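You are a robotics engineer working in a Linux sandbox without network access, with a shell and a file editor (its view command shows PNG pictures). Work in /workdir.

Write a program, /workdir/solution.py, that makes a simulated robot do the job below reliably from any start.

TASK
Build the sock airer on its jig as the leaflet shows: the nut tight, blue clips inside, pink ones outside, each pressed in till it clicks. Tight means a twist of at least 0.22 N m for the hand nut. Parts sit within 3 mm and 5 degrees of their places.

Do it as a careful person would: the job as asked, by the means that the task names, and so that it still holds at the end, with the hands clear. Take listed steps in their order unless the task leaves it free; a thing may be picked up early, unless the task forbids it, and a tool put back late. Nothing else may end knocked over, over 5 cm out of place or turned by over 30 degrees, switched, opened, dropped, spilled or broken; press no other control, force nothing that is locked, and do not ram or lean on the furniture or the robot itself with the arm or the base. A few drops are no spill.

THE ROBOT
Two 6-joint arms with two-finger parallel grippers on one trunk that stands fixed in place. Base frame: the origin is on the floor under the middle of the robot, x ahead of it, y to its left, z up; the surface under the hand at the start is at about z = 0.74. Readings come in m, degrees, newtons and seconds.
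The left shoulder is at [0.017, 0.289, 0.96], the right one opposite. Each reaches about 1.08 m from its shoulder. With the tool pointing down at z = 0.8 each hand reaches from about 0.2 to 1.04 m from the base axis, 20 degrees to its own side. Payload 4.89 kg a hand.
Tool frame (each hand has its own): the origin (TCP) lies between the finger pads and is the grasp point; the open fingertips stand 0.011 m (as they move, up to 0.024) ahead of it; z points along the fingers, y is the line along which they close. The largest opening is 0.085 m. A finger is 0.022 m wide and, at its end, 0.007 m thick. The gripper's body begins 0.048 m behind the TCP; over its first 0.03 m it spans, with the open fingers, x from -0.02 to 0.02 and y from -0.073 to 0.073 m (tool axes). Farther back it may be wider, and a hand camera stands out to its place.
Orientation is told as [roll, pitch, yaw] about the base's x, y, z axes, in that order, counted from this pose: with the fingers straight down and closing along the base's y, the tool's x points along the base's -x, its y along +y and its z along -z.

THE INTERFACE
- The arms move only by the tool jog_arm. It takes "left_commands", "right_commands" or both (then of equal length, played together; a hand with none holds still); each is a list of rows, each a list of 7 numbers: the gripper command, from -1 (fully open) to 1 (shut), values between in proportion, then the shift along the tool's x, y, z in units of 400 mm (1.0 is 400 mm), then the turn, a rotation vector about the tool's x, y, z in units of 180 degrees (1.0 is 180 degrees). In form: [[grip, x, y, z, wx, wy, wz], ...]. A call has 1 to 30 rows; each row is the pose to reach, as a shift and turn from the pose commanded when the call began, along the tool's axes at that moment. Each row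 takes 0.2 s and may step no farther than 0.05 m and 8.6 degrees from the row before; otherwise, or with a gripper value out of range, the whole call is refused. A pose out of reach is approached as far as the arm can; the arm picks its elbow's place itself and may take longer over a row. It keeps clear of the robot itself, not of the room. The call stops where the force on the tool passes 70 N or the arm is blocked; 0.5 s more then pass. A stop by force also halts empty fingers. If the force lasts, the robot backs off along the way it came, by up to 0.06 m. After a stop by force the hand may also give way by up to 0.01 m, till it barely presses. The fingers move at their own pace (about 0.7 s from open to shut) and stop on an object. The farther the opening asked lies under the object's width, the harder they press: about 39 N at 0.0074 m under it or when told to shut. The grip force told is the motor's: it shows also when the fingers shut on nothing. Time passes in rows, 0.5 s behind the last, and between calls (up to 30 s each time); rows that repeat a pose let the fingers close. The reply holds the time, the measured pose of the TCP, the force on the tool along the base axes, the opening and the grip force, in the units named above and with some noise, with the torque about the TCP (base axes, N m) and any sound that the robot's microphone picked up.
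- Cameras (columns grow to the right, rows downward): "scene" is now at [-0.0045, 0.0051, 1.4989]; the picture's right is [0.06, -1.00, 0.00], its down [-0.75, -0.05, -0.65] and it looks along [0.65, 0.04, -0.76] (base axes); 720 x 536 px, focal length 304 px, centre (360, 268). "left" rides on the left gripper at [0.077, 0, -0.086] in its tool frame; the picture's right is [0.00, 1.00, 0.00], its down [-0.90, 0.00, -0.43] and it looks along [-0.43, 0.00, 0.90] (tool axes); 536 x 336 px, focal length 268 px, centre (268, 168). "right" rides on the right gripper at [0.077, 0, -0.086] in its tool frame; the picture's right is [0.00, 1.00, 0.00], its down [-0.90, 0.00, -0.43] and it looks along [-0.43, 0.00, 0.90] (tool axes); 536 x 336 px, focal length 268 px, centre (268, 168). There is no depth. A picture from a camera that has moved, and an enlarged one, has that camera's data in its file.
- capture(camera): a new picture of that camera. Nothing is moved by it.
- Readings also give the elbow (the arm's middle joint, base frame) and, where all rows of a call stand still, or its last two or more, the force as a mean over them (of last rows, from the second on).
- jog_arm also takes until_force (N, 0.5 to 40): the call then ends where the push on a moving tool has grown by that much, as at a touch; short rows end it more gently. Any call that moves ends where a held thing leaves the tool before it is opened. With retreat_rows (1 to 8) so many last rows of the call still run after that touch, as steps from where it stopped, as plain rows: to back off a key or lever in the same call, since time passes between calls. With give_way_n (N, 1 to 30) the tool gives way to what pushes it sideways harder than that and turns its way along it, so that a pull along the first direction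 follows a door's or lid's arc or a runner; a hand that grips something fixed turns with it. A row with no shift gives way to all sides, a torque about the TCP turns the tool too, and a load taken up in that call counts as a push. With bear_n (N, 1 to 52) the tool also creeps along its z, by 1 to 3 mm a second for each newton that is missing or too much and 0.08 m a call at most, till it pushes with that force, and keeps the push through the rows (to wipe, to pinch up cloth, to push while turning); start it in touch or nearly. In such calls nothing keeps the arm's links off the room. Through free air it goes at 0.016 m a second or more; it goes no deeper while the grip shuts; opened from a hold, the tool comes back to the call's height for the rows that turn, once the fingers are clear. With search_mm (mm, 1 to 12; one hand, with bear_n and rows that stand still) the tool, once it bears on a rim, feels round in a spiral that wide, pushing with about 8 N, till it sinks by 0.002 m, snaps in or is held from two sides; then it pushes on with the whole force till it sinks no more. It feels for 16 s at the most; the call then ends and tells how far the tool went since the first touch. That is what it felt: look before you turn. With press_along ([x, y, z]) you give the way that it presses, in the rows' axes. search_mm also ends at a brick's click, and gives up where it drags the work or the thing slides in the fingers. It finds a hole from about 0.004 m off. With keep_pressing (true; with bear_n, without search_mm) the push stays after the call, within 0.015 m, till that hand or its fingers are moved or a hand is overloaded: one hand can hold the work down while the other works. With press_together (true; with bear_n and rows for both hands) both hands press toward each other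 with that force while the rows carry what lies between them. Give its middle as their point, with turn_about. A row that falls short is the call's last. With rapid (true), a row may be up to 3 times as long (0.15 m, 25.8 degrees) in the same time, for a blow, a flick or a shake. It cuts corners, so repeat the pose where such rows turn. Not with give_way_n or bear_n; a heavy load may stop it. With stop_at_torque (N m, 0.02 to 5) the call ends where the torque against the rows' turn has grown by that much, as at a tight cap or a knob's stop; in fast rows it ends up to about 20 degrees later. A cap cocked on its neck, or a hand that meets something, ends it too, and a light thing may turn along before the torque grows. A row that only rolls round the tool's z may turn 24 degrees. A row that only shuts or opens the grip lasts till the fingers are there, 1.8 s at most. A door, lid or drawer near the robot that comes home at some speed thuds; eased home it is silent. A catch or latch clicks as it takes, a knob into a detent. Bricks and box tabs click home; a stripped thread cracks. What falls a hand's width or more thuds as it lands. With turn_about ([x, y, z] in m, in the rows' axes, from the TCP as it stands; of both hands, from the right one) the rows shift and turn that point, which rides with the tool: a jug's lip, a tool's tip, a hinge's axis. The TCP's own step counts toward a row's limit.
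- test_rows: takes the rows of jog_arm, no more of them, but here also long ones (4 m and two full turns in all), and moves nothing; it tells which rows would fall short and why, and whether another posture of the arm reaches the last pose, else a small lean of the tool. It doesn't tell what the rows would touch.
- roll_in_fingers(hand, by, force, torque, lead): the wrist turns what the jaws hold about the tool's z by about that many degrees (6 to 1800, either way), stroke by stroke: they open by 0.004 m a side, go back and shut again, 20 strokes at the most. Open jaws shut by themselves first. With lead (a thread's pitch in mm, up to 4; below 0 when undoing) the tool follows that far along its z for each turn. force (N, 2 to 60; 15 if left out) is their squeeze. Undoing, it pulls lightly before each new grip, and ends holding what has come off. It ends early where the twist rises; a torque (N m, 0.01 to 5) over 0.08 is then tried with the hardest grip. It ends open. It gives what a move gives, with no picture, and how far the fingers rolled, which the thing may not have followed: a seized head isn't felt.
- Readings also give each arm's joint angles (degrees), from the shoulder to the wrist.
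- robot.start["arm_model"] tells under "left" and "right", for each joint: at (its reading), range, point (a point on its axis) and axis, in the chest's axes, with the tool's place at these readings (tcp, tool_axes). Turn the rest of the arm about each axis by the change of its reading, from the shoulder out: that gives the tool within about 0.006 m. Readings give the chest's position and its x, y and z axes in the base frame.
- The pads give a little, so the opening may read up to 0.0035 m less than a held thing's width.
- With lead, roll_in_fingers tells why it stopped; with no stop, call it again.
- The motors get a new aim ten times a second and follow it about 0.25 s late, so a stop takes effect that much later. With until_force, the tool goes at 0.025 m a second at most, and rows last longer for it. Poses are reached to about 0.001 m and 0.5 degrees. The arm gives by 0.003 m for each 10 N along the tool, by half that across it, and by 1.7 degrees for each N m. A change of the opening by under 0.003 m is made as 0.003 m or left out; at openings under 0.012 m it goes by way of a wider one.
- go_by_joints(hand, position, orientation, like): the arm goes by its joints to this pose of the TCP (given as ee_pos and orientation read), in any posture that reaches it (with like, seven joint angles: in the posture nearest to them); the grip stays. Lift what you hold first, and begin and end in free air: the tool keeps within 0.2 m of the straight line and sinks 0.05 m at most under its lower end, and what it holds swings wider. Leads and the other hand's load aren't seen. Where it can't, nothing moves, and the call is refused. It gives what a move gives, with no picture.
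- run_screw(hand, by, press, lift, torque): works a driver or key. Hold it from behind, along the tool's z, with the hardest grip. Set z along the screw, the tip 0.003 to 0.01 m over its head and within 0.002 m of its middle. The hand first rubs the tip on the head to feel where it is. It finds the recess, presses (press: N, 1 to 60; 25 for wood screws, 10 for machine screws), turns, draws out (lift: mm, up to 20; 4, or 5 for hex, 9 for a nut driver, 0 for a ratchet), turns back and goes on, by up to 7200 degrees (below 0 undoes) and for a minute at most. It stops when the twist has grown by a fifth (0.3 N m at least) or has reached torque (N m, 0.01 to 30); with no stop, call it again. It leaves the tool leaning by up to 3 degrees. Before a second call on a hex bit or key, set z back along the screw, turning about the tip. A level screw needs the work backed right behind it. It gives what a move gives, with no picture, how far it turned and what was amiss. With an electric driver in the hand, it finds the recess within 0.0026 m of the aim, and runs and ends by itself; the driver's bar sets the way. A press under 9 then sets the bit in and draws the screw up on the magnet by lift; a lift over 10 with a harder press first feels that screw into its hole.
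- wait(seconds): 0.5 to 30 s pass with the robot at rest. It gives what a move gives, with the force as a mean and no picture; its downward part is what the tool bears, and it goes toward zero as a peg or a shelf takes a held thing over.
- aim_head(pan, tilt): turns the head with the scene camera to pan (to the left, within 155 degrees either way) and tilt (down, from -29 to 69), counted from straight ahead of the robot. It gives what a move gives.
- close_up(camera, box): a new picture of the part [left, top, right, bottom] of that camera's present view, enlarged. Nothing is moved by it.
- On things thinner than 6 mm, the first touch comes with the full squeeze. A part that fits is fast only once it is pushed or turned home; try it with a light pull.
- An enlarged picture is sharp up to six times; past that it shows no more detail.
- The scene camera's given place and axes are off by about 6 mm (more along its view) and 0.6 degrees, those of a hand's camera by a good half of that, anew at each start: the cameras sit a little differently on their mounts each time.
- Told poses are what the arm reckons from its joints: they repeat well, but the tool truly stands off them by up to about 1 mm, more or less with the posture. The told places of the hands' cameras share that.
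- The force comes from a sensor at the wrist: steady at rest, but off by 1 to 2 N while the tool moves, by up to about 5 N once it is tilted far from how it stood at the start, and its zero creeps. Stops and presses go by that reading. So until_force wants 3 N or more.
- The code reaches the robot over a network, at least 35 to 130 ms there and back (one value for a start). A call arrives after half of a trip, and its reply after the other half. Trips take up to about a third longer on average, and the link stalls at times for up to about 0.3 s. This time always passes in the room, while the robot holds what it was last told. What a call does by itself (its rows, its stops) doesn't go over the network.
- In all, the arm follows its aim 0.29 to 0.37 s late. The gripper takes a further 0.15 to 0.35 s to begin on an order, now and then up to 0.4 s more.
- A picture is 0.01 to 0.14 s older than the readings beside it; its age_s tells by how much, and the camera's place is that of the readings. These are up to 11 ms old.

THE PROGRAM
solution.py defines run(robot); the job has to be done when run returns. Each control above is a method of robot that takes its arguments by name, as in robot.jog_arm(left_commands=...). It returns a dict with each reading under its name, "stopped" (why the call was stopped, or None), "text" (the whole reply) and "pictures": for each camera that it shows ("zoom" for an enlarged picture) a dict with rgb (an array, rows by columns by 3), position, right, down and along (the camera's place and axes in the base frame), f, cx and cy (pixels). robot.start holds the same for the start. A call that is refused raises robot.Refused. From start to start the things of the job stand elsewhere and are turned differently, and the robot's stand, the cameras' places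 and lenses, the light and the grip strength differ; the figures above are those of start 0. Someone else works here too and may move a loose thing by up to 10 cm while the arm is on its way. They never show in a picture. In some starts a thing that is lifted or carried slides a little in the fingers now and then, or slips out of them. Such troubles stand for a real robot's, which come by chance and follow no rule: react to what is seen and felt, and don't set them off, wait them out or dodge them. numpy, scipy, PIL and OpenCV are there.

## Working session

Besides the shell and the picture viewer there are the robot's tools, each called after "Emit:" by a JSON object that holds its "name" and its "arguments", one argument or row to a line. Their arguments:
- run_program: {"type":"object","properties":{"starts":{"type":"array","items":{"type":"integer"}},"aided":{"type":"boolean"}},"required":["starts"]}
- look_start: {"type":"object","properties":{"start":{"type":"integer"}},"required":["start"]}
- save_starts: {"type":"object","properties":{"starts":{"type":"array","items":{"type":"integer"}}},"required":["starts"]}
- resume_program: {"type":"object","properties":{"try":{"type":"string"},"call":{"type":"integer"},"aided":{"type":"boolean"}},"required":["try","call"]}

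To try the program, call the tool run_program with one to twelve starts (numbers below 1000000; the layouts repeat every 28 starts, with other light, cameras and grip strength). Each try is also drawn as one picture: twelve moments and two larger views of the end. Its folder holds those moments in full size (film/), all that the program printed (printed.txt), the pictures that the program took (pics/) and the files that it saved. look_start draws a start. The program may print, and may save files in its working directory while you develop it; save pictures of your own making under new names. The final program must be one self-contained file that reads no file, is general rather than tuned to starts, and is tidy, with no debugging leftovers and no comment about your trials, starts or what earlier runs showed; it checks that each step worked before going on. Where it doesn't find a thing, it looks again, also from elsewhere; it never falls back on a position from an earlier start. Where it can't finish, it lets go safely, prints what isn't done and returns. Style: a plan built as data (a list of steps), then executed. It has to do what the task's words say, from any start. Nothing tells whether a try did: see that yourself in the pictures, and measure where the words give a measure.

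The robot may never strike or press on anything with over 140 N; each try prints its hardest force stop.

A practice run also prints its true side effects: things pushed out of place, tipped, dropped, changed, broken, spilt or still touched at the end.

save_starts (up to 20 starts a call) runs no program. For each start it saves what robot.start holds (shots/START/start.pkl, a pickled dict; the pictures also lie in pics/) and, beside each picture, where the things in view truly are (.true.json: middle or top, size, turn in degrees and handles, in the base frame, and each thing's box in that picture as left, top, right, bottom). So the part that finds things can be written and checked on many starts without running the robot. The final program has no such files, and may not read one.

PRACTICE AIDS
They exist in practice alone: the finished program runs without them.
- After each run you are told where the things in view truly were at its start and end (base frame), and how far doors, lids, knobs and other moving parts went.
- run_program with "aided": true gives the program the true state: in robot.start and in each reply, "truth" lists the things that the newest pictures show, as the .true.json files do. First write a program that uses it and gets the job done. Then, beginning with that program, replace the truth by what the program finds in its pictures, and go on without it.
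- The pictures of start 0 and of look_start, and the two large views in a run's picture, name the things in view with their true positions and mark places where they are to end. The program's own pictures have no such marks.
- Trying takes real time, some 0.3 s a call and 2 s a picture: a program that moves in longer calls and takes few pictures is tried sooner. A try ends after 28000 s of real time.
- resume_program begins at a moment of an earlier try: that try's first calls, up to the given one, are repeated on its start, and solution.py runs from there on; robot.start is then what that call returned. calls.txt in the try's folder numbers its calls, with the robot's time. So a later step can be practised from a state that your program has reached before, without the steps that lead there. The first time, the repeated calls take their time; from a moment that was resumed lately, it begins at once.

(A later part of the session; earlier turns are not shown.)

```bash
cd /workdir && cat src/50_parts.py src/60_handling.py
```

```text
# ---------------------------------------------------------------- finding the parts

KINDS = [(ARM, "green", 6), (NUT, "yellow", 1), (CLIP, "blue", 6), (CLIP, "pink", 6)]
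FOOTPRINTS = {  # length, width and level of the patch that a lying thing makes, and the height of its top
    ARM: (0.124, 0.017, 0.008, ARM_HEIGHT),
    NUT: (0.066, 0.066, 0.004, NUT_HEIGHT),
    BOARD: (0.144, 0.180, 0.014, BOARD_HEIGHT),
}


def patches(bench, view, shape, colour, least=0.5):
    """Rough poses of the things of this kind that lie on the table."""
    length, width, level, top = FOOTPRINTS[shape]
    plan = view.plan(colour, bench.table + level)
    return [pose((x, y, bench.table + top)) @ turn("z", yaw) for x, y, yaw in spot_patches(plan, length, width, least)]


def locate(view, shape, colour, T):
    """From a rough pose, that of a thing which lies or stands level, and the share of its edges seen."""
    if shape is BOARD:
        T = view.best_of(shape, colour, spread(T, span(12, 3), span(12, 3), yaws=span(6, 2)), 3 * MM)
    T, _ = view.fit(shape, colour, T, LYING, 5 * MM)
    guesses = [T]
    if shape is ARM:
        guesses = [view.best_of(shape, colour, spread(T @ turn("z", yaw), span(45, 1)), 1 * MM) for yaw in (0, 180)]
    return max((view.fit(shape, colour, guess, LYING) for guess in guesses), key=lambda fit: fit[1])


def clips_in(board, view):
    """The clips that stand in the board's holes."""
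    column = np.array([(x, y, z) for x in (-3, 3) for y in (-3, 0, 3) for z in (-1, -5, -10)]) * MM
    for hole, colour in itertools.product(BOARD_HOLES, CLIP_HOLES):
        T = board.pose @ pose(hole + UP * CLIP_HEIGHT)
        if lookup(view.mask(colour), view.project(apply(T, column))[None]).mean() > 0.5:
            yield Part(CLIP, colour, T)


def take_stock(bench, view):
    """Brings the list of loose parts up to date with what a hand's view shows."""
    view = view.behind(bench.solids([part for part in bench.parts if not part.fixed]))
    for shape, colour in ((ARM, "green"), (NUT, "yellow"), (BOARD, "wood")):
        found = []
        for T in patches(bench, view, shape, colour):
            T, seen = locate(view, shape, colour, T)
            if seen > 0.55 and view.shows(apply(T, shape.points)).mean() > (0.75 if shape is BOARD else 0.55):
                found.append(Part(shape, colour, T))
        for old in bench.loose(shape, colour):
            same = shape is not ARM and found or any(apart(old.pose, new.pose)[0] < 0.015 for new in found)
            if same or view.shows(old.points).mean() > 0.9:
                bench.parts.remove(old)
                if shape is BOARD:
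                    bench.parts = [part for part in bench.parts if part.fixed or part.shape is not CLIP]
        bench.parts += found
        bench.ground += [point for part in found for point in part.points[:, :2]]
        if shape is BOARD and found:
            bench.parts += clips_in(found[0], view)


def look_over(bench, place):
    """Takes stock of the table round this place."""
    points = np.c_[place + polygon(0.05, 8), np.full(8, bench.table + 0.012)]
    hand = bench.nearer_hand(points.mean(0))
    bench.go(hand, bench.viewpoint(hand, points, 0.32))
    hand.grip(FULL_OPENING)
    take_stock(bench, hand.snap())


def places_to_look(bench, shape, colour):
    """Where the head sees this colour, then round the jig, then all over the table."""
    view = bench.head_view().behind(bench.solids([part for part in bench.parts if not part.fixed]))
    if shape is CLIP:
        yield from (T[:2, 3] for T in patches(bench, view, BOARD, "wood", 0.25)[:2])
    plan = cv2.morphologyEx(view.plan(colour, bench.table + 0.008), cv2.MORPH_OPEN, np.ones((3, 3)))
    _, _, stats, middles = cv2.connectedComponentsWithStats((plan > 0.5).astype(np.uint8))
    for k in np.argsort(-stats[1:, cv2.CC_STAT_AREA])[:10] + 1:
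        place = on_map(middles[k])
        known = any(np.linalg.norm(part.points[:, :2] - place, axis=1).min() < 0.025 for part in bench.loose(shape, colour))
        if not known and 20 < stats[k, cv2.CC_STAT_AREA] < 4000:
            yield place
    for heading in (0, 50, -50, 100, -100, 150, -150):
        yield bench.jig.pose[:2, 3] + apply(turn("z", heading), (0.23, 0, 0))[:2]
    yield from itertools.product((0.5, 0.8), (0.5, 0.25, -0.25, -0.5))


def search(bench, shape, colour, count=1):
    """Looks about until so many loose parts of this kind are known."""
    places = places_to_look(bench, shape, colour)
    while len(bench.loose(shape, colour)) < count:
        place = next(places, None)
        if place is None:
            raise Trouble(f"a {colour} {shape.name} is not to be found")
        try:
            look_over(bench, np.array(place))
        except NoWay:
            continue


def find_parts(bench):
    for shape, colour, count in reversed(KINDS):
        search(bench, shape, colour, count)


# ---------------------------------------------------------------- handling

SLACK = 12 * MM  # how much wider than a part the fingers open
DETOUR = 35      # the cost of laying a part down on the way; a degree of lean costs 1

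Grasp = namedtuple("Grasp", "cost part hand tool hold goal way")


def grasps(shape, for_fitting):
    """Ways to hold a part: their cost and the tool's pose in the part's axes.

    Merely to be shifted, an arm may be held by its end, or with the fingers canted against its sides.
    """
    grips = [x for x in shape.grips if abs(x) < 0.03 or not for_fitting]
    yaws, leans = range(0, 360, min(shape.symmetry, 180)), span(shape.lean if for_fitting else 48, 6)
    cants = span(12, 6) if shape is ARM and not for_fitting else (0,)
    for (rank, x), yaw, lean, cant in itertools.product(enumerate(grips), yaws, leans, cants):
        height = 6 * np.cos(np.radians(lean)) + 11 * abs(np.sin(np.radians(lean))) + 0.3 * abs(cant)
        G = shift(x, 0, height * MM - shape.depth) @ turn("ZXY", (yaw, cant, lean)) @ DOWNWARD
        key_unseen, grazing = shape.key[0] * G[0, 0] < 0, max(0, -lean - 18)
        cost = 3 * rank + abs(lean) + 3 * abs(cant) + for_fitting * (15 * key_unseen + 3 * grazing)
        yield cost, G @ shift(z=6 * MM - FINGERTIP)


def passable(bench, hand, T, width, rise, solids):
    """The gap round the open hand, from just over this pose to that far above it."""
    body = hand.body(T, width + SLACK)
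    return bench.gap(np.vstack([body + (0, 0, height, 0) for height in np.arange(4 * MM, rise, 0.012)]), solids)


def choose_grasp(bench, part, start, goal, for_fitting=True):
    """The best way to take the part from start to the goal, or None."""
    shape, solids, options = part.shape, bench.solids([part]), []
    ways = [turn("z", yaw) for yaw in range(0, 360, shape.symmetry)]

    def usable(hand, T):
        return T[2, 2] < -0.55 and hand.reaches(T, 0.006) and hand.reaches(raised(T, 0.03), 0.004)

    for hand, (cost, G) in itertools.product(bench.hands, list(grasps(shape, for_fitting))):
        T = start @ G
        for way in ways if usable(hand, T) else ():
            end = goal @ way
            if usable(hand, end @ G):
                stretch = sum(150 * max(0, 0.06 - hand.spare_reach(P)) for P in (T, end @ G))
                effort = 0.01 * abs(hand.roll(T) - hand.roll(end @ G)) + 10 * apart(hand.pose, T)[0]
                options.append(Grasp(cost + stretch + effort, part, hand, T, inv(G), end, way))
    best = None
    for option in sorted(options, key=lambda option: option.cost):
        if best and option.cost >= best.cost:
            break
        gap = passable(bench, option.hand, option.tool, shape.width, 0.1, solids)
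        if gap > 1.5 * MM:
            gap = min(gap, passable(bench, option.hand, option.goal @ inv(option.hold), shape.width, 0.06, solids))
        option = option._replace(cost=option.cost + 10 * max(0, 5 - gap / MM))
        if gap > 1.5 * MM and (not best or option.cost < best.cost):
            best = option
    return best


def holds(hand):
    return abs(hand.read("grip_width") - hand.load.shape.width + 0.001) < 0.003


def confirm(bench, hand, part):
    """Measures the part under the hand anew; returns whether it lies about where it was thought to."""
    view = hand.snap(part.points).behind(bench.solids([part]))
    T, seen = locate(view, part.shape, part.colour, part.pose)
    distance, angle = apart(T, part.pose)
    if seen > 0.6 and distance < 0.006 and angle < 12:
        part.pose = T
        return True
    bench.parts.remove(part)
    look_over(bench, part.pose[:2, 3])
    return False


def pick(bench, choice):
    """Takes a part as chosen; returns False if a last look shows that it has been moved."""
    part, hand, grasp = choice.part, choice.hand, inv(choice.hold)
    rise = np.round(part.shape.depth + 0.014, 3)
    hand.grip(part.shape.width + SLACK)
    bench.go(hand, raised(choice.tool, rise))
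    if not confirm(bench, hand, part):
        return False
    hand.settle(raised(part.pose @ grasp, rise), (0, 0, FINGERTIP))
    if hand.feel(-UP * rise, 5, 3 * MM):
        short = hand.pose[2, 3] - choice.tool[2, 3] > 2 * MM
        hand.move(raised(hand.pose, rise if short else 1 * MM))
        if short:
            raise Trouble(f"the fingers met something beside the {part}")
    offset = apply(inv(hand.pose), part.pose[:3, 3]) - choice.hold[:3, 3]
    hand.load, hand.hold = part, pose(offset * (1, 0, 1)) @ choice.hold
    hand.grip(0)
    if not holds(hand):
        raise Trouble(f"the fingers did not get the {part}")
    if hand.feel(UP * 0.014, 15, 5 * MM):
        raise Trouble(f"the {part} did not come up")
    return True


def measure_hold(hand, view, sag):
    """Measures how the part lies in the fingers, in which it may have slid down by about sag (mm)."""
    part = hand.load
    if not holds(hand):
        raise Trouble(f"the {part} is no longer in the fingers")
    expected = hand.pose @ hand.hold
    colour, play = (None, (0.5, 0.5, sag, 0.3, 1, 0.1)) if part.shape is CLIP else (part.colour, (3, 0.5, sag, 0.3, 2, 0.5))
    slid = view.best_of(part.shape, colour, spread(expected, span(3, 1), zs=np.arange(-9, 2, 0.5), pitches=span(10, 2)), 0.5 * MM)
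    fits = [view.fit(part.shape, colour, guess, play, 1.8 * MM, expected) for guess in (expected, slid)]
    T, seen = fits[1] if fits[1][1] > fits[0][1] + 0.04 else fits[0]
    if seen < 0.5:
        raise Trouble(f"the {part} is not made out in the fingers")
    hand.hold = inv(hand.pose) @ T


def line_up(bench, hand, base, seat, heights, sag):
    """Brings the held part over its seat on the base, looking at both before each step down to these heights."""
    part, seated = hand.load, base.pose @ seat @ inv(hand.hold)
    bench.go(hand, seated @ shift(z=-heights[0]) if part.shape is CLIP else raised(seated, heights[0]))
    for height in heights[1:]:
        key = apply(base.pose @ seat, part.shape.key)
        near = base.points[np.linalg.norm(base.points - key, axis=1) < (0.07 if base is bench.jig else 0.03)]
        view = hand.snap(np.vstack([near, apply(hand.pose @ hand.hold, part.shape.points)]), 0.005)
        measure_hold(hand, view, sag)
        view = view.behind(bench.solids([base, bench.jig], 1.5 * MM) + part.shape.solids_at(hand.pose @ hand.hold, 1.5 * MM))
        guess = view.best_of(base.shape, base.colour, [bench.swung(base.pose, angle) for angle in span(4, 0.25)], 0.5 * MM)
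        T, seen = view.fit(base.shape, base.colour, guess, KNOWN)
        if seen < 0.5:
            raise Trouble(f"the {base} is not made out under the {part}")
        base.pose = T
        hand.settle(raised(base.pose @ seat @ inv(hand.hold), height), apply(hand.hold, part.shape.key))


def engage(bench, hand, base, seat, heights, force, brink, drop):
    """Lowers the held part toward its seat until it is at least drop below the brink.

    A part that stops on the brink is lifted and aimed anew; the touch also tells how low it hangs in the fingers.
    """
    sag = 3
    for aside in ((0, 0), (0, 0), (1.2, 0), (-1.2, 0), (0, 0.8), (0, -0.8), (2.4, 0), (-2.4, 0), (0, 0)):
        line_up(bench, hand, base, seat @ shift(*np.multiply(aside, MM)), heights, sag)
        touched = hand.feel(-UP * (heights[-1] + 0.008), force, 0.8 * MM)
        high = (hand.pose @ hand.hold)[2, 3] - (base.pose @ seat)[2, 3]
        if touched and holds(hand) and high < brink - drop:
            return
        hand.move(raised(hand.pose, heights[-1] + 0.004 - min(high, brink)), 0.008)
        if high > brink and hand.load.shape is CLIP:
            hand.hold, sag = hand.hold @ shift(z=brink - high), 0.01
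    raise Trouble(f"the {hand.load} stops {high / MM:.0f} mm over its seat")


def release(bench, hand):
    """Lets go of the part where it is and lifts the fingers clear of it."""
    part = hand.load
    part.pose = hand.pose @ hand.hold
    hand.grip(part.shape.width + SLACK)
    hand.load = None
    hand.move(raised(hand.pose, part.shape.depth + 0.012), 0.008)


def set_down(bench, hand, goal):
    """Puts the held part on the table."""
    part = hand.load
    bench.go(hand, raised(goal @ inv(hand.hold), 0.014))
    hand.feel(-UP * 0.014, 5, 1.5 * MM)
    release(bench, hand)
    part.pose = goal
    confirm(bench, hand, part)


def free_places(bench, part):
    """Poses at which the part could lie clear of all else: close by, then at places handy for both hands."""
    outline, solids = cv2.convexHull(np.float32(bench.ground)), bench.solids([part])
    near = [pose((*step, 0)) @ part.pose for radius in (0.05, 0.09) for step in polygon(radius, 12)]
    near.sort(key=lambda T: np.hypot(T[0, 3] - 0.5, T[1, 3]) + 2 * apart(T, part.pose)[0])
    handy = sorted(itertools.product(np.arange(0.4, 0.9, 0.04), span(0.6, 0.04)), key=lambda p: np.hypot(p[0] - 0.5, p[1]))
    handy = [pose((*place, bench.table + FOOTPRINTS[part.shape][3])) @ turn("z", yaw)
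             for place in handy for yaw in range(0, part.shape.symmetry, 90)]
    for poses in (near, handy):
        yield from itertools.islice((T for T in poses if cv2.pointPolygonTest(outline, T[:2, 3], True) > 0
                                     and clearance(balls_at(T, part.shape.balls), solids) > 0.02
                                     and clearance(balls_at(T, part.shape.balls), JIG.solids_at(bench.jig.pose)) > 0.05), 8)


def choose_route(bench, parts, goal):
    """The cheapest grasps that bring one of these parts to the goal: one, or two with a stop on the table."""
    def cost(route):
        return sum(grasp.cost + DETOUR for grasp in route) - DETOUR if all(route) else np.inf

    best = [None]
    for part in parts:
        if cost(best) > 15:
            best = min(best, [choose_grasp(bench, part, part.pose, goal)], key=cost)
    for part in parts:
        if cost(best) > DETOUR + 25 and part.shape in FOOTPRINTS:
            for place in free_places(bench, part):
                second = choose_grasp(bench, part, place, goal)
                if second and (len(best) == 1 or second.cost < best[1].cost - 10 or best[1].part is not part):
                    best = min(best, [choose_grasp(bench, part, part.pose, place, False), second], key=cost)
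    if not all(best):
        raise Trouble(f"no hand can take the {parts[0]} to its place")
    return best


def fetch(bench, shape, colour, goal):
    """Takes a loose part so that it can be put at the goal; returns the hand and the goal's turn."""
    for _ in range(6):
        if not any(hand.load for hand in bench.hands):
            search(bench, shape, colour)
            parts = sorted(bench.loose(shape, colour), key=lambda part: apart(part.pose, goal)[0])
            bench.route = choose_route(bench, parts, goal)
            if not pick(bench, bench.route[0]):
                continue
        grasp = bench.route[0]
        if len(bench.route) == 1:
            return grasp.hand, grasp.way
        set_down(bench, grasp.hand, grasp.goal)
    raise Trouble(f"no hand can take the {colour} {shape.name} to its place")
```

```bash
cd /workdir && cat src/70_steps.py src/80_plan.py dev/debug.py dev/build.sh dev/resume.sh dev/ed.py dev/lib.py dev/show.py dev/sum.py
```

```text
# ---------------------------------------------------------------- the steps

NUT_SEAT = shift(z=ARM_HEIGHT + NUT_HEIGHT)
NUT_TORQUE = 0.3                  # N m, a safe margin over the 0.22 that is asked for


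def arm_seat(slot):
    return SLOTS[slot] @ shift(PIN_RADIUS - PIN_HOLE, 0, ARM_HEIGHT)


def fit_arm(bench, slot):
    """Puts an arm on a pin of the hub."""
    seat = arm_seat(slot)
    hand, _ = fetch(bench, ARM, "green", bench.jig.pose @ seat)
    arm = hand.load
    engage(bench, hand, bench.jig, seat, (0.028, 0.014, 0.014), 4, PIN_HEIGHT, 7 * MM)
    release(bench, hand)
    view = hand.snap(arm.points).behind(bench.solids([arm]))
    arm.pose, seen = view.fit(ARM, "green", bench.jig.pose @ seat, LYING)
    if seen < 0.6 or apart(arm.pose, bench.jig.pose @ seat)[0] > 3 * MM:
        raise Trouble("the arm does not lie in its place")
    arm.fixed, bench.built["arm", slot] = True, arm


def roll_nut(bench, hand, nut, degrees):
    """Turns the nut between the fingers, lets go and measures its height; returns whether it met the torque."""
    for _ in range(int(np.ceil(abs(degrees) / 900))):
        stopped = hand.order(bench.robot.roll_in_fingers, hand=hand.name, by=int(np.clip(degrees, -900, 900)),
                             lead=NUT_PITCH * np.sign(degrees), torque=NUT_TORQUE)
        if stopped:
            break
    hand.load, hand.opening = None, hand.read("grip_width")
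    hand.move(raised(hand.pose, 0.04), 0.008)
    nut.pose, seen = hand.snap(nut.points).fit(NUT, "yellow", nut.pose, (2, 2, 5, 2, 2, 0.01), 4 * MM)
    if seen < 0.5:
        raise Trouble("the nut is not made out on the stud")
    return "torque" in (stopped or "")


def start_nut(bench):
    """Sets the nut on the stud and gives it its first turn."""
    hand, way = fetch(bench, NUT, "yellow", bench.jig.pose @ NUT_SEAT)
    nut = hand.load
    engage(bench, hand, bench.jig, NUT_SEAT @ way, (0.032, 0.018, 0.018), 4, STUD_HEIGHT - ARM_HEIGHT, 3.5 * MM)
    nut.pose = hand.pose @ hand.hold
    roll_nut(bench, hand, nut, 360)
    nut.fixed, bench.built["nut"] = True, nut


def tighten_nut(bench):
    """Runs the nut down on the arms until it takes the torque."""
    nut = bench.built["nut"]
    place = np.r_[bench.jig.pose[:2, 3], nut.pose[2, 3] + FINGERTIP - NUT.depth + 1 * MM]
    hand = bench.nearer_hand(place)
    over = hand.posed(place + UP * 0.025, -UP, 0)
    hand.grip(NUT.width + SLACK)
    bench.go(hand, over)
    hand.settle(over)
    hand.feel(-UP * 0.025, 5, 3 * MM)
    tight = roll_nut(bench, hand, nut, 4500)
    high = nut.pose[2, 3] - (bench.jig.pose @ NUT_SEAT)[2, 3]
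    if not tight or high > 2 * MM:
        raise Trouble(f"the nut is {'stuck' if tight else 'loose'}, {high / MM:.0f} mm over the arms")


def survey(bench):
    """Measures all arms from above; returns the view and how far the airer is turned from its place."""
    arms = [bench.built["arm", slot] for slot in range(6)]
    points = np.vstack([part.points for part in bench.built.values()])
    hand = bench.nearer_hand(points.mean(0))
    bench.go(hand, bench.viewpoint(hand, points, 0.36))
    hand.grip(FULL_OPENING)
    view = hand.snap(points, 0.015)
    for arm in arms:
        clear = view.behind(bench.solids([arm, bench.jig], 2 * MM))
        guess = clear.best_of(ARM, "green", [bench.swung(arm.pose, angle) for angle in span(6, 0.5)], 1 * MM)
        T, seen = clear.fit(ARM, "green", guess, (0.01, *KNOWN[1:]))
        if seen < 0.5:
            raise Trouble("an arm is not made out on the jig")
        arm.pose = T
    return view, np.mean([bearing(apply(inv(bench.home @ slot) @ arm.pose, (0.05, 0, 0))) for slot, arm in zip(SLOTS, arms)])


def square_up(bench):
    """The hub has some play in the jig: pushes an arm until the airer is turned as the hub was found."""
    gap = 0.01
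    for _ in range(4):
        _, angle = survey(bench)
        if abs(angle) < 0.5:
            return
        spots = [bench.built["arm", slot].pose @ shift(0.024, 0, FINGERTIP - 0.008) @ turn("z", yaw) @ DOWNWARD
                 for slot in range(6) for yaw in (0, 180)]
        hand = bench.nearer_hand(bench.jig.pose[:3, 3])
        astride = max(spots, key=lambda T: hand.spare_reach(T) - 1e-3 * abs(hand.roll(T)))
        hand.grip(ARM.width + 2 * gap)
        bench.go(hand, raised(astride, 0.07))
        if not hand.feel(-UP * 0.07, 5, 4 * MM):
            swing = bench.swung(astride, -angle)[:3, 3] - astride[:3, 3]
            hand.feel(swing + unit(swing) * gap, 5, 1 * MM)
            hand.move(astride)
        hand.move(raised(hand.pose, 0.07))


def press_home(bench, clip):
    """Pushes on a clip with the shut fingertips, which can bear harder than a grip."""
    hand, tool = bench.route[0].hand, clip.pose @ inv(bench.route[0].hold)
    lowest = (-np.clip(0.07 * tool[2, 0], -0.01, 0.01), 0, FINGERTIP)
    over = pose(clip.pose[:3, 3] + UP * 0.006 - apply(tool, lowest)) @ tool
    bench.go(hand, raised(over, 0.006))
    hand.grip(0)
    hand.settle(over, lowest)
    for force in (30, 40):
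        if "snap" not in hand.heard:
            hand.feel(-UP * 0.04, force, 2 * MM)
    hand.move(raised(over, 0.01))
    if "snap" not in hand.heard:
        raise Trouble(f"the {clip} does not click")


def fit_clip(bench, colour, slot):
    """Sets a clip in its hole and presses it till it clicks."""
    arm, seat = bench.built["arm", slot], shift(CLIP_HOLES[colour], 0, CLIP_HEIGHT)
    if (colour, slot) not in bench.built:
        hand, way = fetch(bench, CLIP, colour, arm.pose @ seat)
        clip, hand.heard = hand.load, ""
        engage(bench, hand, arm, seat @ way, (0.036, 0.011), 7, CLIP_STUD, 3.5 * MM)
        for force in (19, 26):
            if "snap" not in hand.heard:
                hand.feel(-UP * 0.021, force, 1 * MM)
        release(bench, hand)
        clip.pose, clip.fixed, bench.built[colour, slot] = arm.pose @ seat @ way, True, clip
    if "snap" not in bench.route[0].hand.heard:
        press_home(bench, bench.built[colour, slot])


# ---------------------------------------------------------------- the plan

PLAN = (
    [("find the jig", find_jig)]
    + [(f"calibrate the {side} camera", calibrate, side) for side in ("left", "right")]
    + [("find the parts", find_parts)]
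    + [(f"fit arm {slot + 1}", fit_arm, slot) for slot in range(6)]
    + [("start the nut", start_nut), ("tighten the nut", tighten_nut), ("square up the airer", square_up)]
    + [(f"fit {colour} clip {slot + 1}", fit_clip, colour, slot) for colour in ("blue", "pink") for slot in range(6)]
    + [("square up the airer again", square_up)]
)
ATTEMPTS = 3


def recover(bench):
    """After a trouble: lifts the hands clear and forgets a part that they have lost."""
    for hand in bench.hands:
        hand.pause()
        if hand.load and not holds(hand):
            bench.parts.remove(hand.load)
            hand.load = None
        if hand.pose[2, 3] < bench.table + 0.18:
            hand.feel(UP * 0.04, 15, 4 * MM)


def run(robot):
    bench = Bench(robot)
    for number, (name, action, *arguments) in enumerate(PLAN):
        for _ in range(ATTEMPTS):
            try:
                action(bench, *arguments)
                break
            except Trouble as trouble:
                print(f"{name}: {trouble}")
                recover(bench)
        else:
            print("Not done:", ", ".join(step[0] for step in PLAN[number:]))
            return
    for hand in bench.hands:
        bench.park(hand)
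    print("The airer is built.")


# ---- development hooks
import pickle, time
np.set_printoptions(suppress=True, precision=2, linewidth=200)
DBG = dict(n=0, views=[], fits=[], quiet=False)
_log = open('log.txt', 'w')
def log(*a):
    print(*a, file=_log); _log.flush()
def fmt(T):
    return '[%.1f %.1f %.1f | %.2f %.2f %.2f]' % (*(T[:3, 3] * 1000), *Rotation.from_matrix(T[:3, :3]).as_euler('xyz', degrees=True))
_vinit = View.__init__
def _init(self, picture, *a, **k):
    _vinit(self, picture, *a, **k); self.picture = picture
View.__init__ = _init
_fit = View.fit
def _fit2(self, shape, colour, T, play, *a, **k):
    R, seen = _fit(self, shape, colour, T, play, *a, **k)
    DBG['n'] += 1
    pts = self.edges(shape, R)[0]
    log('  fit', DBG['n'], shape.name, colour, fmt(R), 'seen %.2f of %d' % (seen, len(pts)), 'f %.0f' % self.f)
    if not any(v is self.picture for v in DBG['views']): DBG['views'].append(self.picture)
    DBG['fits'].append(dict(n=DBG['n'], picture=self.picture, grey=self.grey, camera=self.camera, blockers=self.blockers, shape=shape.name, colour=colour, T=T, play=play, a=a, k=k, R=R, seen=seen))
    return R, seen
View.fit = _fit2
_play = Hand.play
def _play2(self, path, **o):
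    r = _play(self, path, **o)
    if DBG['quiet'] and not r: return r
    extra = [l for l in self.reading['text'].split('\n') if not l.startswith(('t:', 'left_', 'right_', 'left j', 'right j', 'chest', 'head'))]
    log('    t%.1f' % self.reading['t'], self.name[0], len(path), o or '', self.read('ee_pos'), self.read('orientation'), 'F', self.read('ft_force'), 'w', self.read('grip_width'), self.read('finger_force'), ' | '.join(extra)[:400].replace("the force on the tool changed by as much as was asked; the commanded pose now lies on the row's line, as far along as the tool got", 'touch'))
    return r
Hand.play = _play2
_settle = Hand.settle
def _settle2(self, goal, key=(0, 0, 0)):
    n = self.robot.calls; DBG['quiet'] = True
    try: _settle(self, goal, key)
    finally: DBG['quiet'] = False
    log('    settle x%d' % (self.robot.calls - n), self.read('ee_pos'), self.read('orientation'), 'key err', 1000 * (apply(self.pose, key) - apply(goal, key)), 'ang %.2f' % apart(self.pose, goal)[1])
Hand.settle = _settle2
_solve = solve_mount
def solve_mount(views, poses, level=None):
    j, m = _solve(views, poses, level); log('MOUNT jig', fmt(j), 'err', fmt(inv(CAMERA_MOUNT) @ m), len(views)); return j, m
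def _wrap(name, before=None, after=None):
    f = globals()[name]
    def g(*a, **k):
        if before: log(name.upper(), before(*a, **k))
        r = f(*a, **k)
        if after: log(name.upper(), '->', after(r, *a, **k))
        return r
    globals()[name] = g
_wrap('take_stock', after=lambda r, b, v: ' '.join('%s%d' % (c[0] + s.name[0], len(b.loose(s, c))) for s, c, n in KINDS + [(BOARD, 'wood', 1)]))
def fmt_grasp(g):
    return 'cost %.0f %s %s at %s tool %s hold %s rolls %.0f %.0f spare %.3f %.3f' % (g.cost, g.hand.name, g.part, fmt(g.part.pose), fmt(g.tool @ DOWNWARD), fmt(g.hold @ DOWNWARD), g.hand.roll(g.tool), g.hand.roll(g.goal @ inv(g.hold)), g.hand.spare_reach(g.tool), g.hand.spare_reach(g.goal @ inv(g.hold)))
_wrap('choose_route', after=lambda r, *a, **k: '\n   then '.join(map(fmt_grasp, r)))
_wrap('measure_hold', before=None, after=lambda r, h, *a: fmt(h.hold @ DOWNWARD) + ' key %s' % (apply(h.hold, h.load.shape.key) * 1000))
_wrap('pick', after=lambda r, b, g: 'moved' if not r else fmt(g.hand.hold @ DOWNWARD) + ' key %s' % (apply(g.hand.hold, g.part.shape.key) * 1000))
_wrap('line_up', after=lambda r, b, h, base, seat, *a: 'in seat frame %s key err %s' % (fmt(inv(base.pose @ seat) @ h.pose @ h.hold), 1000 * (apply(inv(base.pose @ seat) @ h.pose @ h.hold, h.load.shape.key) - h.load.shape.key)))
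_wrap('engage', after=lambda r, b, h, base, seat, *a: fmt(inv(base.pose @ seat) @ h.pose @ h.hold))
_wrap('survey', after=lambda r, b: '%.2f ' % r[1] + ' '.join(fmt(inv(b.home @ arm_seat(k)) @ b.built['arm', k].pose) for k in range(6)))
def odd():
    for t in DBG.get('truth') or []:
        if t.get('tilt', 0) > 2 or .748 < t['foot_top_z'][0] < .816 or t['foot_top_z'][0] > .823: log('   TRUTH', t['name'], t['centre'], t['yaw'], 'tilt', t.get('tilt'), t['foot_top_z'])
_tinit = Trouble.__init__
def _t2(self, *a):
    _tinit(self, *a); log('TROUBLE', *a); odd()
Trouble.__init__ = _t2
import io, zlib, base64
_CK = {}
_CLS = dict(Grasp=Grasp, Bench=Bench, Hand=Hand, Part=Part, View=View, **{'S' + s.name: s for s in list(globals().values()) if isinstance(s, Shape)})
class _Robot:
    def __init__(self, robot): self._r = robot; self.calls = globals().get('CKPT_CALL', 0)
    def __getattr__(self, name):
        f = getattr(self._r, name)
        if name in ('start', 'Refused'): return f
        def g(**k):
            self.calls += 1
            r = f(**k)
            if name not in ('jog_arm', 'capture', 'close_up', 'wait', 'aim_head'):
                log('    CALL', name, k, ' | '.join(l for l in r['text'].split('\n') if not l.startswith(('t:', 'left_', 'right_', 'left j', 'right j', 'chest', 'head'))), *[r.get(k.get('hand', 'left') + '_' + w) for w in ('ee_pos', 'orientation', 'ft_force', 'wrist_torque', 'grip_width')])
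            if r.get('truth'): DBG['truth'] = r['truth']
            return r
        return g
def checkpoint(bench, label):
    class P(pickle.Pickler):
        def persistent_id(self, o):
            if isinstance(o, _Robot): return 'robot'
            if isinstance(o, np.ndarray) and o.size > 100000: return ('zeros', o.shape)
            for k, v in _CLS.items():
                if v is o: return k
    f = io.BytesIO(); P(f, protocol=2).dump(bench)
    _CK[bench.robot.calls] = (label, zlib.compress(f.getvalue())); log('CHECKPOINT', bench.robot.calls, label)
    pickle.dump(_CK, open('checkpoints.pkl', 'wb'))
def restore(robot):
    class U(pickle.Unpickler):
        def persistent_load(self, k):
            return robot if k == 'robot' else np.zeros(k[1], np.float32) if isinstance(k, tuple) else _CLS[k]
    bench = U(io.BytesIO(zlib.decompress(base64.b64decode(CKPT)))).load()
    r = robot.wait(seconds=0.5)
    for h in bench.hands: h.reading = r
    return bench
def _step(name, action):
    def g(b, *a):
        checkpoint(b, name); return action(b, *a)
    return g
PLAN = [(s[0], _step(s[0], globals()[s[1].__name__]), *s[2:]) for s in PLAN]
_run = run
def run(robot):
    robot = _Robot(robot)
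    t0 = time.time(); c0 = time.process_time()
    try:
        _run(robot)
    except Exception as e:
        import traceback; log(traceback.format_exc()); print('CRASH', repr(e))
    finally:
        log('REAL %.0f s, cpu %.0f s' % (time.time() - t0, time.process_time() - c0))
        for p in DBG['views']:
            if 'png' not in p: p['png'] = cv2.imencode('.jpg', p['rgb'][..., ::-1], [cv2.IMWRITE_JPEG_QUALITY, 96, cv2.IMWRITE_JPEG_SAMPLING_FACTOR, cv2.IMWRITE_JPEG_SAMPLING_FACTOR_444])[1]
        slim = {id(p): {k: v for k, v in p.items() if k != 'rgb'} for p in DBG['views']}
        pickle.dump([dict(f, picture=slim[id(f['picture'])], blockers=[b.astype(np.float32) for b in f['blockers']]) for f in DBG['fits']], open('fits.pkl', 'wb'))
#!/bin/sh
# build.sh [try-file] : development build
cd /workdir && cat src/*.py $1 dev/debug.py > solution.py && python -m py_compile solution.py && python -m pyflakes solution.py 2>/dev/null | head
#!/bin/sh
# resume.sh run call try-file
cd /workdir && dev/build.sh $3 && python - <<EOF
import pickle,base64
c=pickle.load(open('runs/$1/checkpoints.pkl','rb'))[$2]
open('solution.py','a').write('\nCKPT_CALL=$2\nCKPT_LABEL=%r\nCKPT=%r\n'%(c[0],base64.b64encode(c[1])))
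print(c[0])
EOF
def sub(path, old, new, n=1):
    path = '/workdir/' + path
    s = open(path).read(); assert s.count(old) == n, (path, old, s.count(old)); open(path, 'w').write(s.replace(old, new))
def between(path, a, b, new):
    path = '/workdir/' + path
    s = open(path).read(); assert s.count(a) == 1, (a, s.count(a)); i = s.index(a); j = len(s) if b is None else s.index(b, i + 1)
    open(path, 'w').write(s[:i] + new + s[j:])
G, V, H, B, P, K, S = ['src/' + n for n in ('10_geometry.py', '20_vision.py', '30_hand.py', '40_bench.py', '50_parts.py', '60_handling.py', '70_steps.py')]
# offline access to the program's pieces
import glob, json, pickle, cv2, numpy as np
np.set_printoptions(suppress=True, precision=3, linewidth=200)
exec(compile(''.join(open(f).read() for f in sorted(glob.glob('/workdir/src/*.py'))), 'src', 'exec'))
def load_pic(path):
    path = path.replace('.png', '').replace('.json', '')
    j = json.load(open(path + '.json'))
    j['rgb'] = cv2.imread(path + '.png')[..., ::-1].copy()
    return j
def fmt(T):
    return '[%.1f %.1f %.1f | %.2f %.2f %.2f]' % (*(T[:3, 3] * 1000), *Rotation.from_matrix(T[:3, :3]).as_euler('xyz', degrees=True))
def load_fits(run):
    F = pickle.load(open(f'/workdir/runs/{run}/fits.pkl', 'rb'))
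    return {f['n']: f for f in F}
def view_of(f):
    p = f['picture']
    if 'rgb' not in p: p['rgb'] = cv2.imdecode(p['png'], 1)[..., ::-1].copy()
    v = View(p, f['grey'], f['camera'], f['blockers']); v.picture = p
    return v
SHAPES = {s.name: s for s in list(globals().values()) if isinstance(s, Shape)}
def draw(v, items, scale=2, gain=None):
    rgb = v.picture['rgb']
    gain = gain or min(3, 200 / np.percentile(rgb, 97))
    im = cv2.resize((rgb[..., ::-1] * gain).clip(0, 255).astype(np.uint8), None, fx=scale, fy=scale, interpolation=cv2.INTER_CUBIC)
    for shape, T, col in items:
        pts = v.edges(shape, T)[0]
        if len(pts):
            for u in (v.project(apply(T, pts)) + 0.5) * scale - 0.5:
                cv2.circle(im, tuple(np.round(u * 8).astype(int)), 6, col, -1, cv2.LINE_AA, 3)
    return im
import io, zlib, types
def load_bench(run, call):
    cls = dict(Grasp=Grasp, Bench=Bench, Hand=Hand, Part=Part, View=View, **{'S' + n: s for n, s in SHAPES.items()})
    class U(pickle.Unpickler):
        def persistent_load(self, k):
            return None if k == 'robot' else np.zeros(k[1], np.float32) if isinstance(k, tuple) else cls[k]
    return U(io.BytesIO(zlib.decompress(pickle.load(open(f'/workdir/runs/{run}/checkpoints.pkl', 'rb'))[call][1]))).load()
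import sys
exec(open('/workdir/dev/lib.py').read())
# show.py run scale cols n...
F=load_fits(sys.argv[1]); sc=float(sys.argv[2]); cols=int(sys.argv[3]); ims=[]
for n in sys.argv[4:]:
    f=F[int(n.rstrip('r'))]; s=SHAPES[f['shape']]
    im=draw(view_of(f),[] if n.endswith('r') else [(s,f['T'],(255,0,255)),(s,f['R'],(0,255,255))],sc); cv2.putText(im,n,(4,16),0,0.6,(0,0,255),2); ims.append(im)
while len(ims)%cols: ims.append(ims[0]*0)
cv2.imwrite('/workdir/tmp/a.png',np.vstack([np.hstack(ims[k:k+cols]) for k in range(0,len(ims),cols)]))
import sys,re,glob
# sum.py run-prefix : short account of each try
for d in sorted(glob.glob('/workdir/runs/%s*'%sys.argv[1]), key=lambda d:int(d.split('start')[-1])):
    try: L=open(d+'/log.txt').read().split('\n')
    except FileNotFoundError: print(d,'no log'); continue
    step=''; out=[]; picks=0; lines=0; snaps=[]; ff=[]; sv=[]
    def flush():
        if picks>1 or lines>1: out.append('%s: %dp %dl'%(step,picks,lines))
    for l in L:
        if l.startswith('CHECKPOINT'):
            flush(); step=l[11:].replace('fit ','').replace('clip ',''); picks=lines=0
        elif l.startswith('PICK ->'): picks+=1
        elif l.startswith('LINE_UP ->'): lines+=1
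        elif l.startswith('TROUBLE'): out.append('%s !! %s'%(step,re.sub(r'the \w+ hand did not get where it was sent: |; the commanded.*','',l[8:])[:90]))
        elif l.startswith('SURVEY'): sv.append(l.split()[2])
        elif l.startswith('Traceback'): out.append('CRASH')
        m=re.search(r"until_force': (\d+).*heard: snap",l)
        if m: snaps.append(m[1])
        elif 'heard' in l: out.append('%s %s'%(step,re.search(r'heard[^|]*',l)[0][:30]))
        m=re.search(r" w 0\.01[0-9]+ ([\d.]+)",l)
        if m: ff.append(float(m[1]))
    print(d.split('/')[-1],'last:',step,'| grip %.0f'%(sorted(ff)[len(ff)//2] if ff else 0),'| snaps',' '.join(snaps),'| survey',' '.join(sv),'|',L[-2])
    for o in out: print('    ',o)
```

View /workdir/start0/pics/000_scene.png

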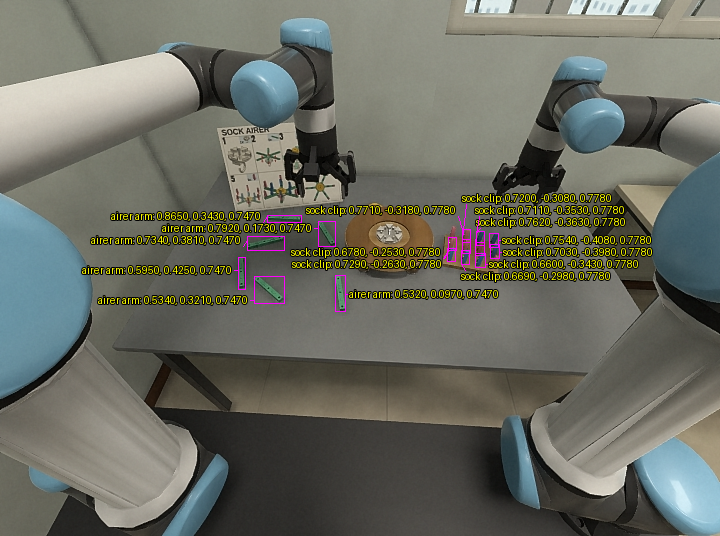

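```bash
cd /workdir; ls runs runs/022_start8; python dev/sum.py 022; cat dev/plan_test.py; cat dev/lay.py
```

```text
runs:
003_start0
004_start0
005_start19
006_start19
007_start19
008_start19
009_start19
010_start12
010_start18
010_start4
010_start7
011_start19
012_start19
013_start19
014_start19
015_start19
016_start19
017_start19
018_start19
019_start19
020_start0
020_start1
020_start2
020_start3
020_start4
020_start5
020_start6
020_start7
021_start1
021_start2
021_start4
021_start7
022_start11
022_start12
022_start2
022_start4
022_start5
022_start7
022_start8
022_start9

runs/022_start8:
calls.txt
checkpoints.pkl
film
film.png
fits.pkl
log.txt
pics
printed.txt
solution.py
022_start2 last: 406 square up the airer again | grip 38 | snaps 19 26 19 19 19 19 19 19 19 26 19 19 | survey 1.41 -0.16 0.45 | REAL 809 s, cpu 39 s
     83 arm 3: 2p 1l
     152 start the nut: 2p 1l
     297 pink 1: 1p 2l
     378 pink 6: 1p 2l
     400 square up the airer again !! an arm is not made out on the jig
022_start4 last: 108 arm 3 | grip 37 | snaps  | survey  | REAL 149 s, cpu 12 s
     87 arm 3 !! the left hand has no free way
     87 arm 3: 2p 0l
     104 arm 3 !! None
     108 arm 3 !! None
022_start5 last: 137 arm 4 | grip 29 | snaps  | survey  | REAL 188 s, cpu 14 s
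     112 arm 4 !! the airer jig is not made out under the green arm
     127 arm 4 !! the airer jig is not made out under the green arm
     137 arm 4 !! the airer jig is not made out under the green arm
022_start7 last: 216 arm 3 | grip 44 | snaps  | survey  | REAL 306 s, cpu 21 s
     91 arm 3 !! the green arm stops 4 mm over its seat
     91 arm 3: 1p 9l
     188 arm 3 !! the arm does not lie in its place
     188 arm 3: 0p 3l
     216 arm 3 !! the airer jig is not made out under the green arm
022_start8 last: 391 square up the airer again | grip 41 | snaps 19 19 19 26 19 19 26 26 26 19 26 19 | survey 2.10 0.45 1.02 0.43 | REAL 817 s, cpu 40 s
     57 arm 1: 2p 1l
     233 blue 3 heard: thud 
     233 blue 3 !! stopped in row 7 (right hand): the held thing left the tool
022_start9 last: 122 arm 3 | grip 32 | snaps  | survey  | REAL 174 s, cpu 14 s
     60 arm 1: 2p 1l
     101 arm 3 !! the airer jig is not made out under the green arm
     114 arm 3 !! the airer jig is not made out under the green arm
     122 arm 3 !! the airer jig is not made out under the green arm
022_start11 last: 160 arm 6 | grip 39 | snaps  | survey  | REAL 311 s, cpu 80 s
     57 arm 1: 2p 1l
     154 arm 6 !! no hand can take the green arm to its place
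     157 arm 6 !! no hand can take the green arm to its place
     160 arm 6 !! no hand can take the green arm to its place
022_start12 last: 77 arm 1 | grip 35 | snaps  | survey  | REAL 106 s, cpu 10 s
     59 arm 1 !! the left hand has no free way
     72 arm 1 !! the green arm is not made out in the fingers
     77 arm 1 !! the green arm is not made out in the fingers
import sys,time,types
exec(open('/workdir/dev/lib.py').read())
def make(s):
    st=pickle.load(open(f'/workdir/shots/{s}/start.pkl','rb'))
    b=Bench(types.SimpleNamespace(start=st))
    for h in b.hands:
        h.reading=dict(st); h.reading[h.name+'_ee_pos']=h.rest[:3,3]
    pic=st['pictures']['scene']; v=View(pic,grey_of({"rgb": pic["rgb"][len(pic["rgb"]) // 3:, 180:-180]}))
    m=spot_jig(v,.818); m[:2]=np.round(m[:2]/.025)*.025
    b.jig=Part(JIG,None,pose(m)@turn('z',30),True); b.parts=[b.jig]
    things={}
    for c in ('scene','left','right'):
        for t in json.load(open(f'/workdir/shots/{s}/pics/000_{c}.true.json'))['things']: things[tuple(t['centre'])]=t
    for t in things.values():
        sh,col,top={'airer arm':(ARM,'green',.752),'hand nut':(NUT,'yellow',.764),'sock clip':(CLIP,'pink',.81)}[t['name']]
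        b.parts.append(Part(sh,col,pose((*t['centre'][:2],top))@turn('z',t['yaw'])))
    b.parts.append(Part(NUT,'yellow',pose((*(m[:2]+(.24,.09)),.764))))
    b.ground=[p for q in b.parts for p in q.points[:,:2]]
    return b,v
def short(g):
    G=inv(g.hold); lean=np.degrees(np.arcsin(G[2,0])); cant=apart(g.tool@g.hold,g.part.pose)[1]
    return '%s%.0f(x%.0f l%.0f c%.0f)'%(g.hand.name[0],g.cost,apply(G,(0,0,.0185))[0]*1000,lean,cant if cant<20 else 0)
if __name__=='__main__':
  for s in map(int,sys.argv[1:]):
    b,v=make(s); t=time.time(); out=[]
    near=min((np.linalg.norm(p.points[:,:2]-b.jig.pose[:2,3],axis=1).min()) for p in b.loose(ARM,'green'))
    for k in range(6):
        goal=b.jig.pose@arm_seat(k); parts=sorted(b.loose(ARM,'green'),key=lambda p:apart(p.pose,goal)[0])
        if not parts: break
        try: r=choose_route(b,parts,goal)
        except Trouble: out.append('NONE'); break
        if r[0].cost>25 or len(r)>1: out.append('+'.join(map(short,r)))
        r[0].part.pose=goal; r[0].part.fixed=True
    if b.loose(NUT,'yellow'):
        try: out.append('nut '+'+'.join(map(short,choose_route(b,b.loose(NUT,'yellow'),b.jig.pose@shift(z=.036)))))
        except Trouble: out.append('nut NONE')
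    for k in range(6):
        goal=b.jig.pose@arm_seat(k)@shift(.051,0,.055)
        try:
            r=choose_route(b,sorted(b.loose(CLIP,'pink'),key=lambda p:-apart(p.pose,goal)[0])[:2],goal)
            if r[0].cost>22 or len(r)>1: out.append('pink%d '%k+'+'.join(map(short,r)))
        except (Trouble,KeyError): out.append('pink%d NONE'%k)
    print(s,b.jig.pose[:2,3],'near %.3f'%near,' '.join(out),'%.0fs'%(time.time()-t),flush=True)
import json,pickle,numpy as np,cv2
def back(pic,uv,z):
    d=np.array(pic['along'])+(uv[0]-pic['cx'])/pic['f']*np.array(pic['right'])+(uv[1]-pic['cy'])/pic['f']*np.array(pic['down'])
    p=np.array(pic['position']); return p+d*(z-p[2])/d[2]
for s in range(28):
    st=pickle.load(open(f'shots/{s}/start.pkl','rb'))
    T=json.load(open(f'shots/{s}/pics/000_scene.true.json'))['things']
    pic=st['pictures']['scene']
    hsv=cv2.cvtColor(pic['rgb'],cv2.COLOR_RGB2HSV)
    m=((hsv[...,0]>8)&(hsv[...,0]<22)&(hsv[...,1]>110)).astype(np.uint8)
    m=cv2.morphologyEx(m,cv2.MORPH_OPEN,np.ones((3,3)))
    cs,h=cv2.findContours(m,cv2.RETR_CCOMP,cv2.CHAIN_APPROX_NONE)
    holes=[c for c,hh in zip(cs,h[0]) if hh[3]>=0]
    c=max(holes,key=cv2.contourArea)[:,0].mean(0)
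    z0=T[0]['foot_top_z'][0]
    J=back(pic,c,z0+0.09)
    cl=np.array([t['centre'] for t in T if t['name']=='sock clip'])
    print(s,'z0',z0,'jig',J[:2].round(3),'rhoL %.2f rhoR %.2f'%(np.hypot(J[0]-.06,J[1]-.42),np.hypot(J[0]-.06,J[1]+.42)),'clips',len(cl),cl.mean(0).round(2),[t['yaw'] for t in T if t['name']=='sock clip'][0],'maxrho %.2f'%np.hypot(cl[:,0]-.06,cl[:,1]+.42).max(),'nut',[(t['centre'],t['size']) for t in T if t['name']=='hand nut'], set(t['name'] for t in T)-{'hand nut','sock clip','airer arm'},'f',[p['f'] for p in st['pictures'].values()],st['chest position'])
    print('    ',[(*np.round(t['centre'][:2],2).tolist(),int(t['yaw'])) for t in T if t['name']=='airer arm'], set(tuple(t['size']) for t in T), st['left_ee_pos'][2],st['right_ee_pos'][2])
```

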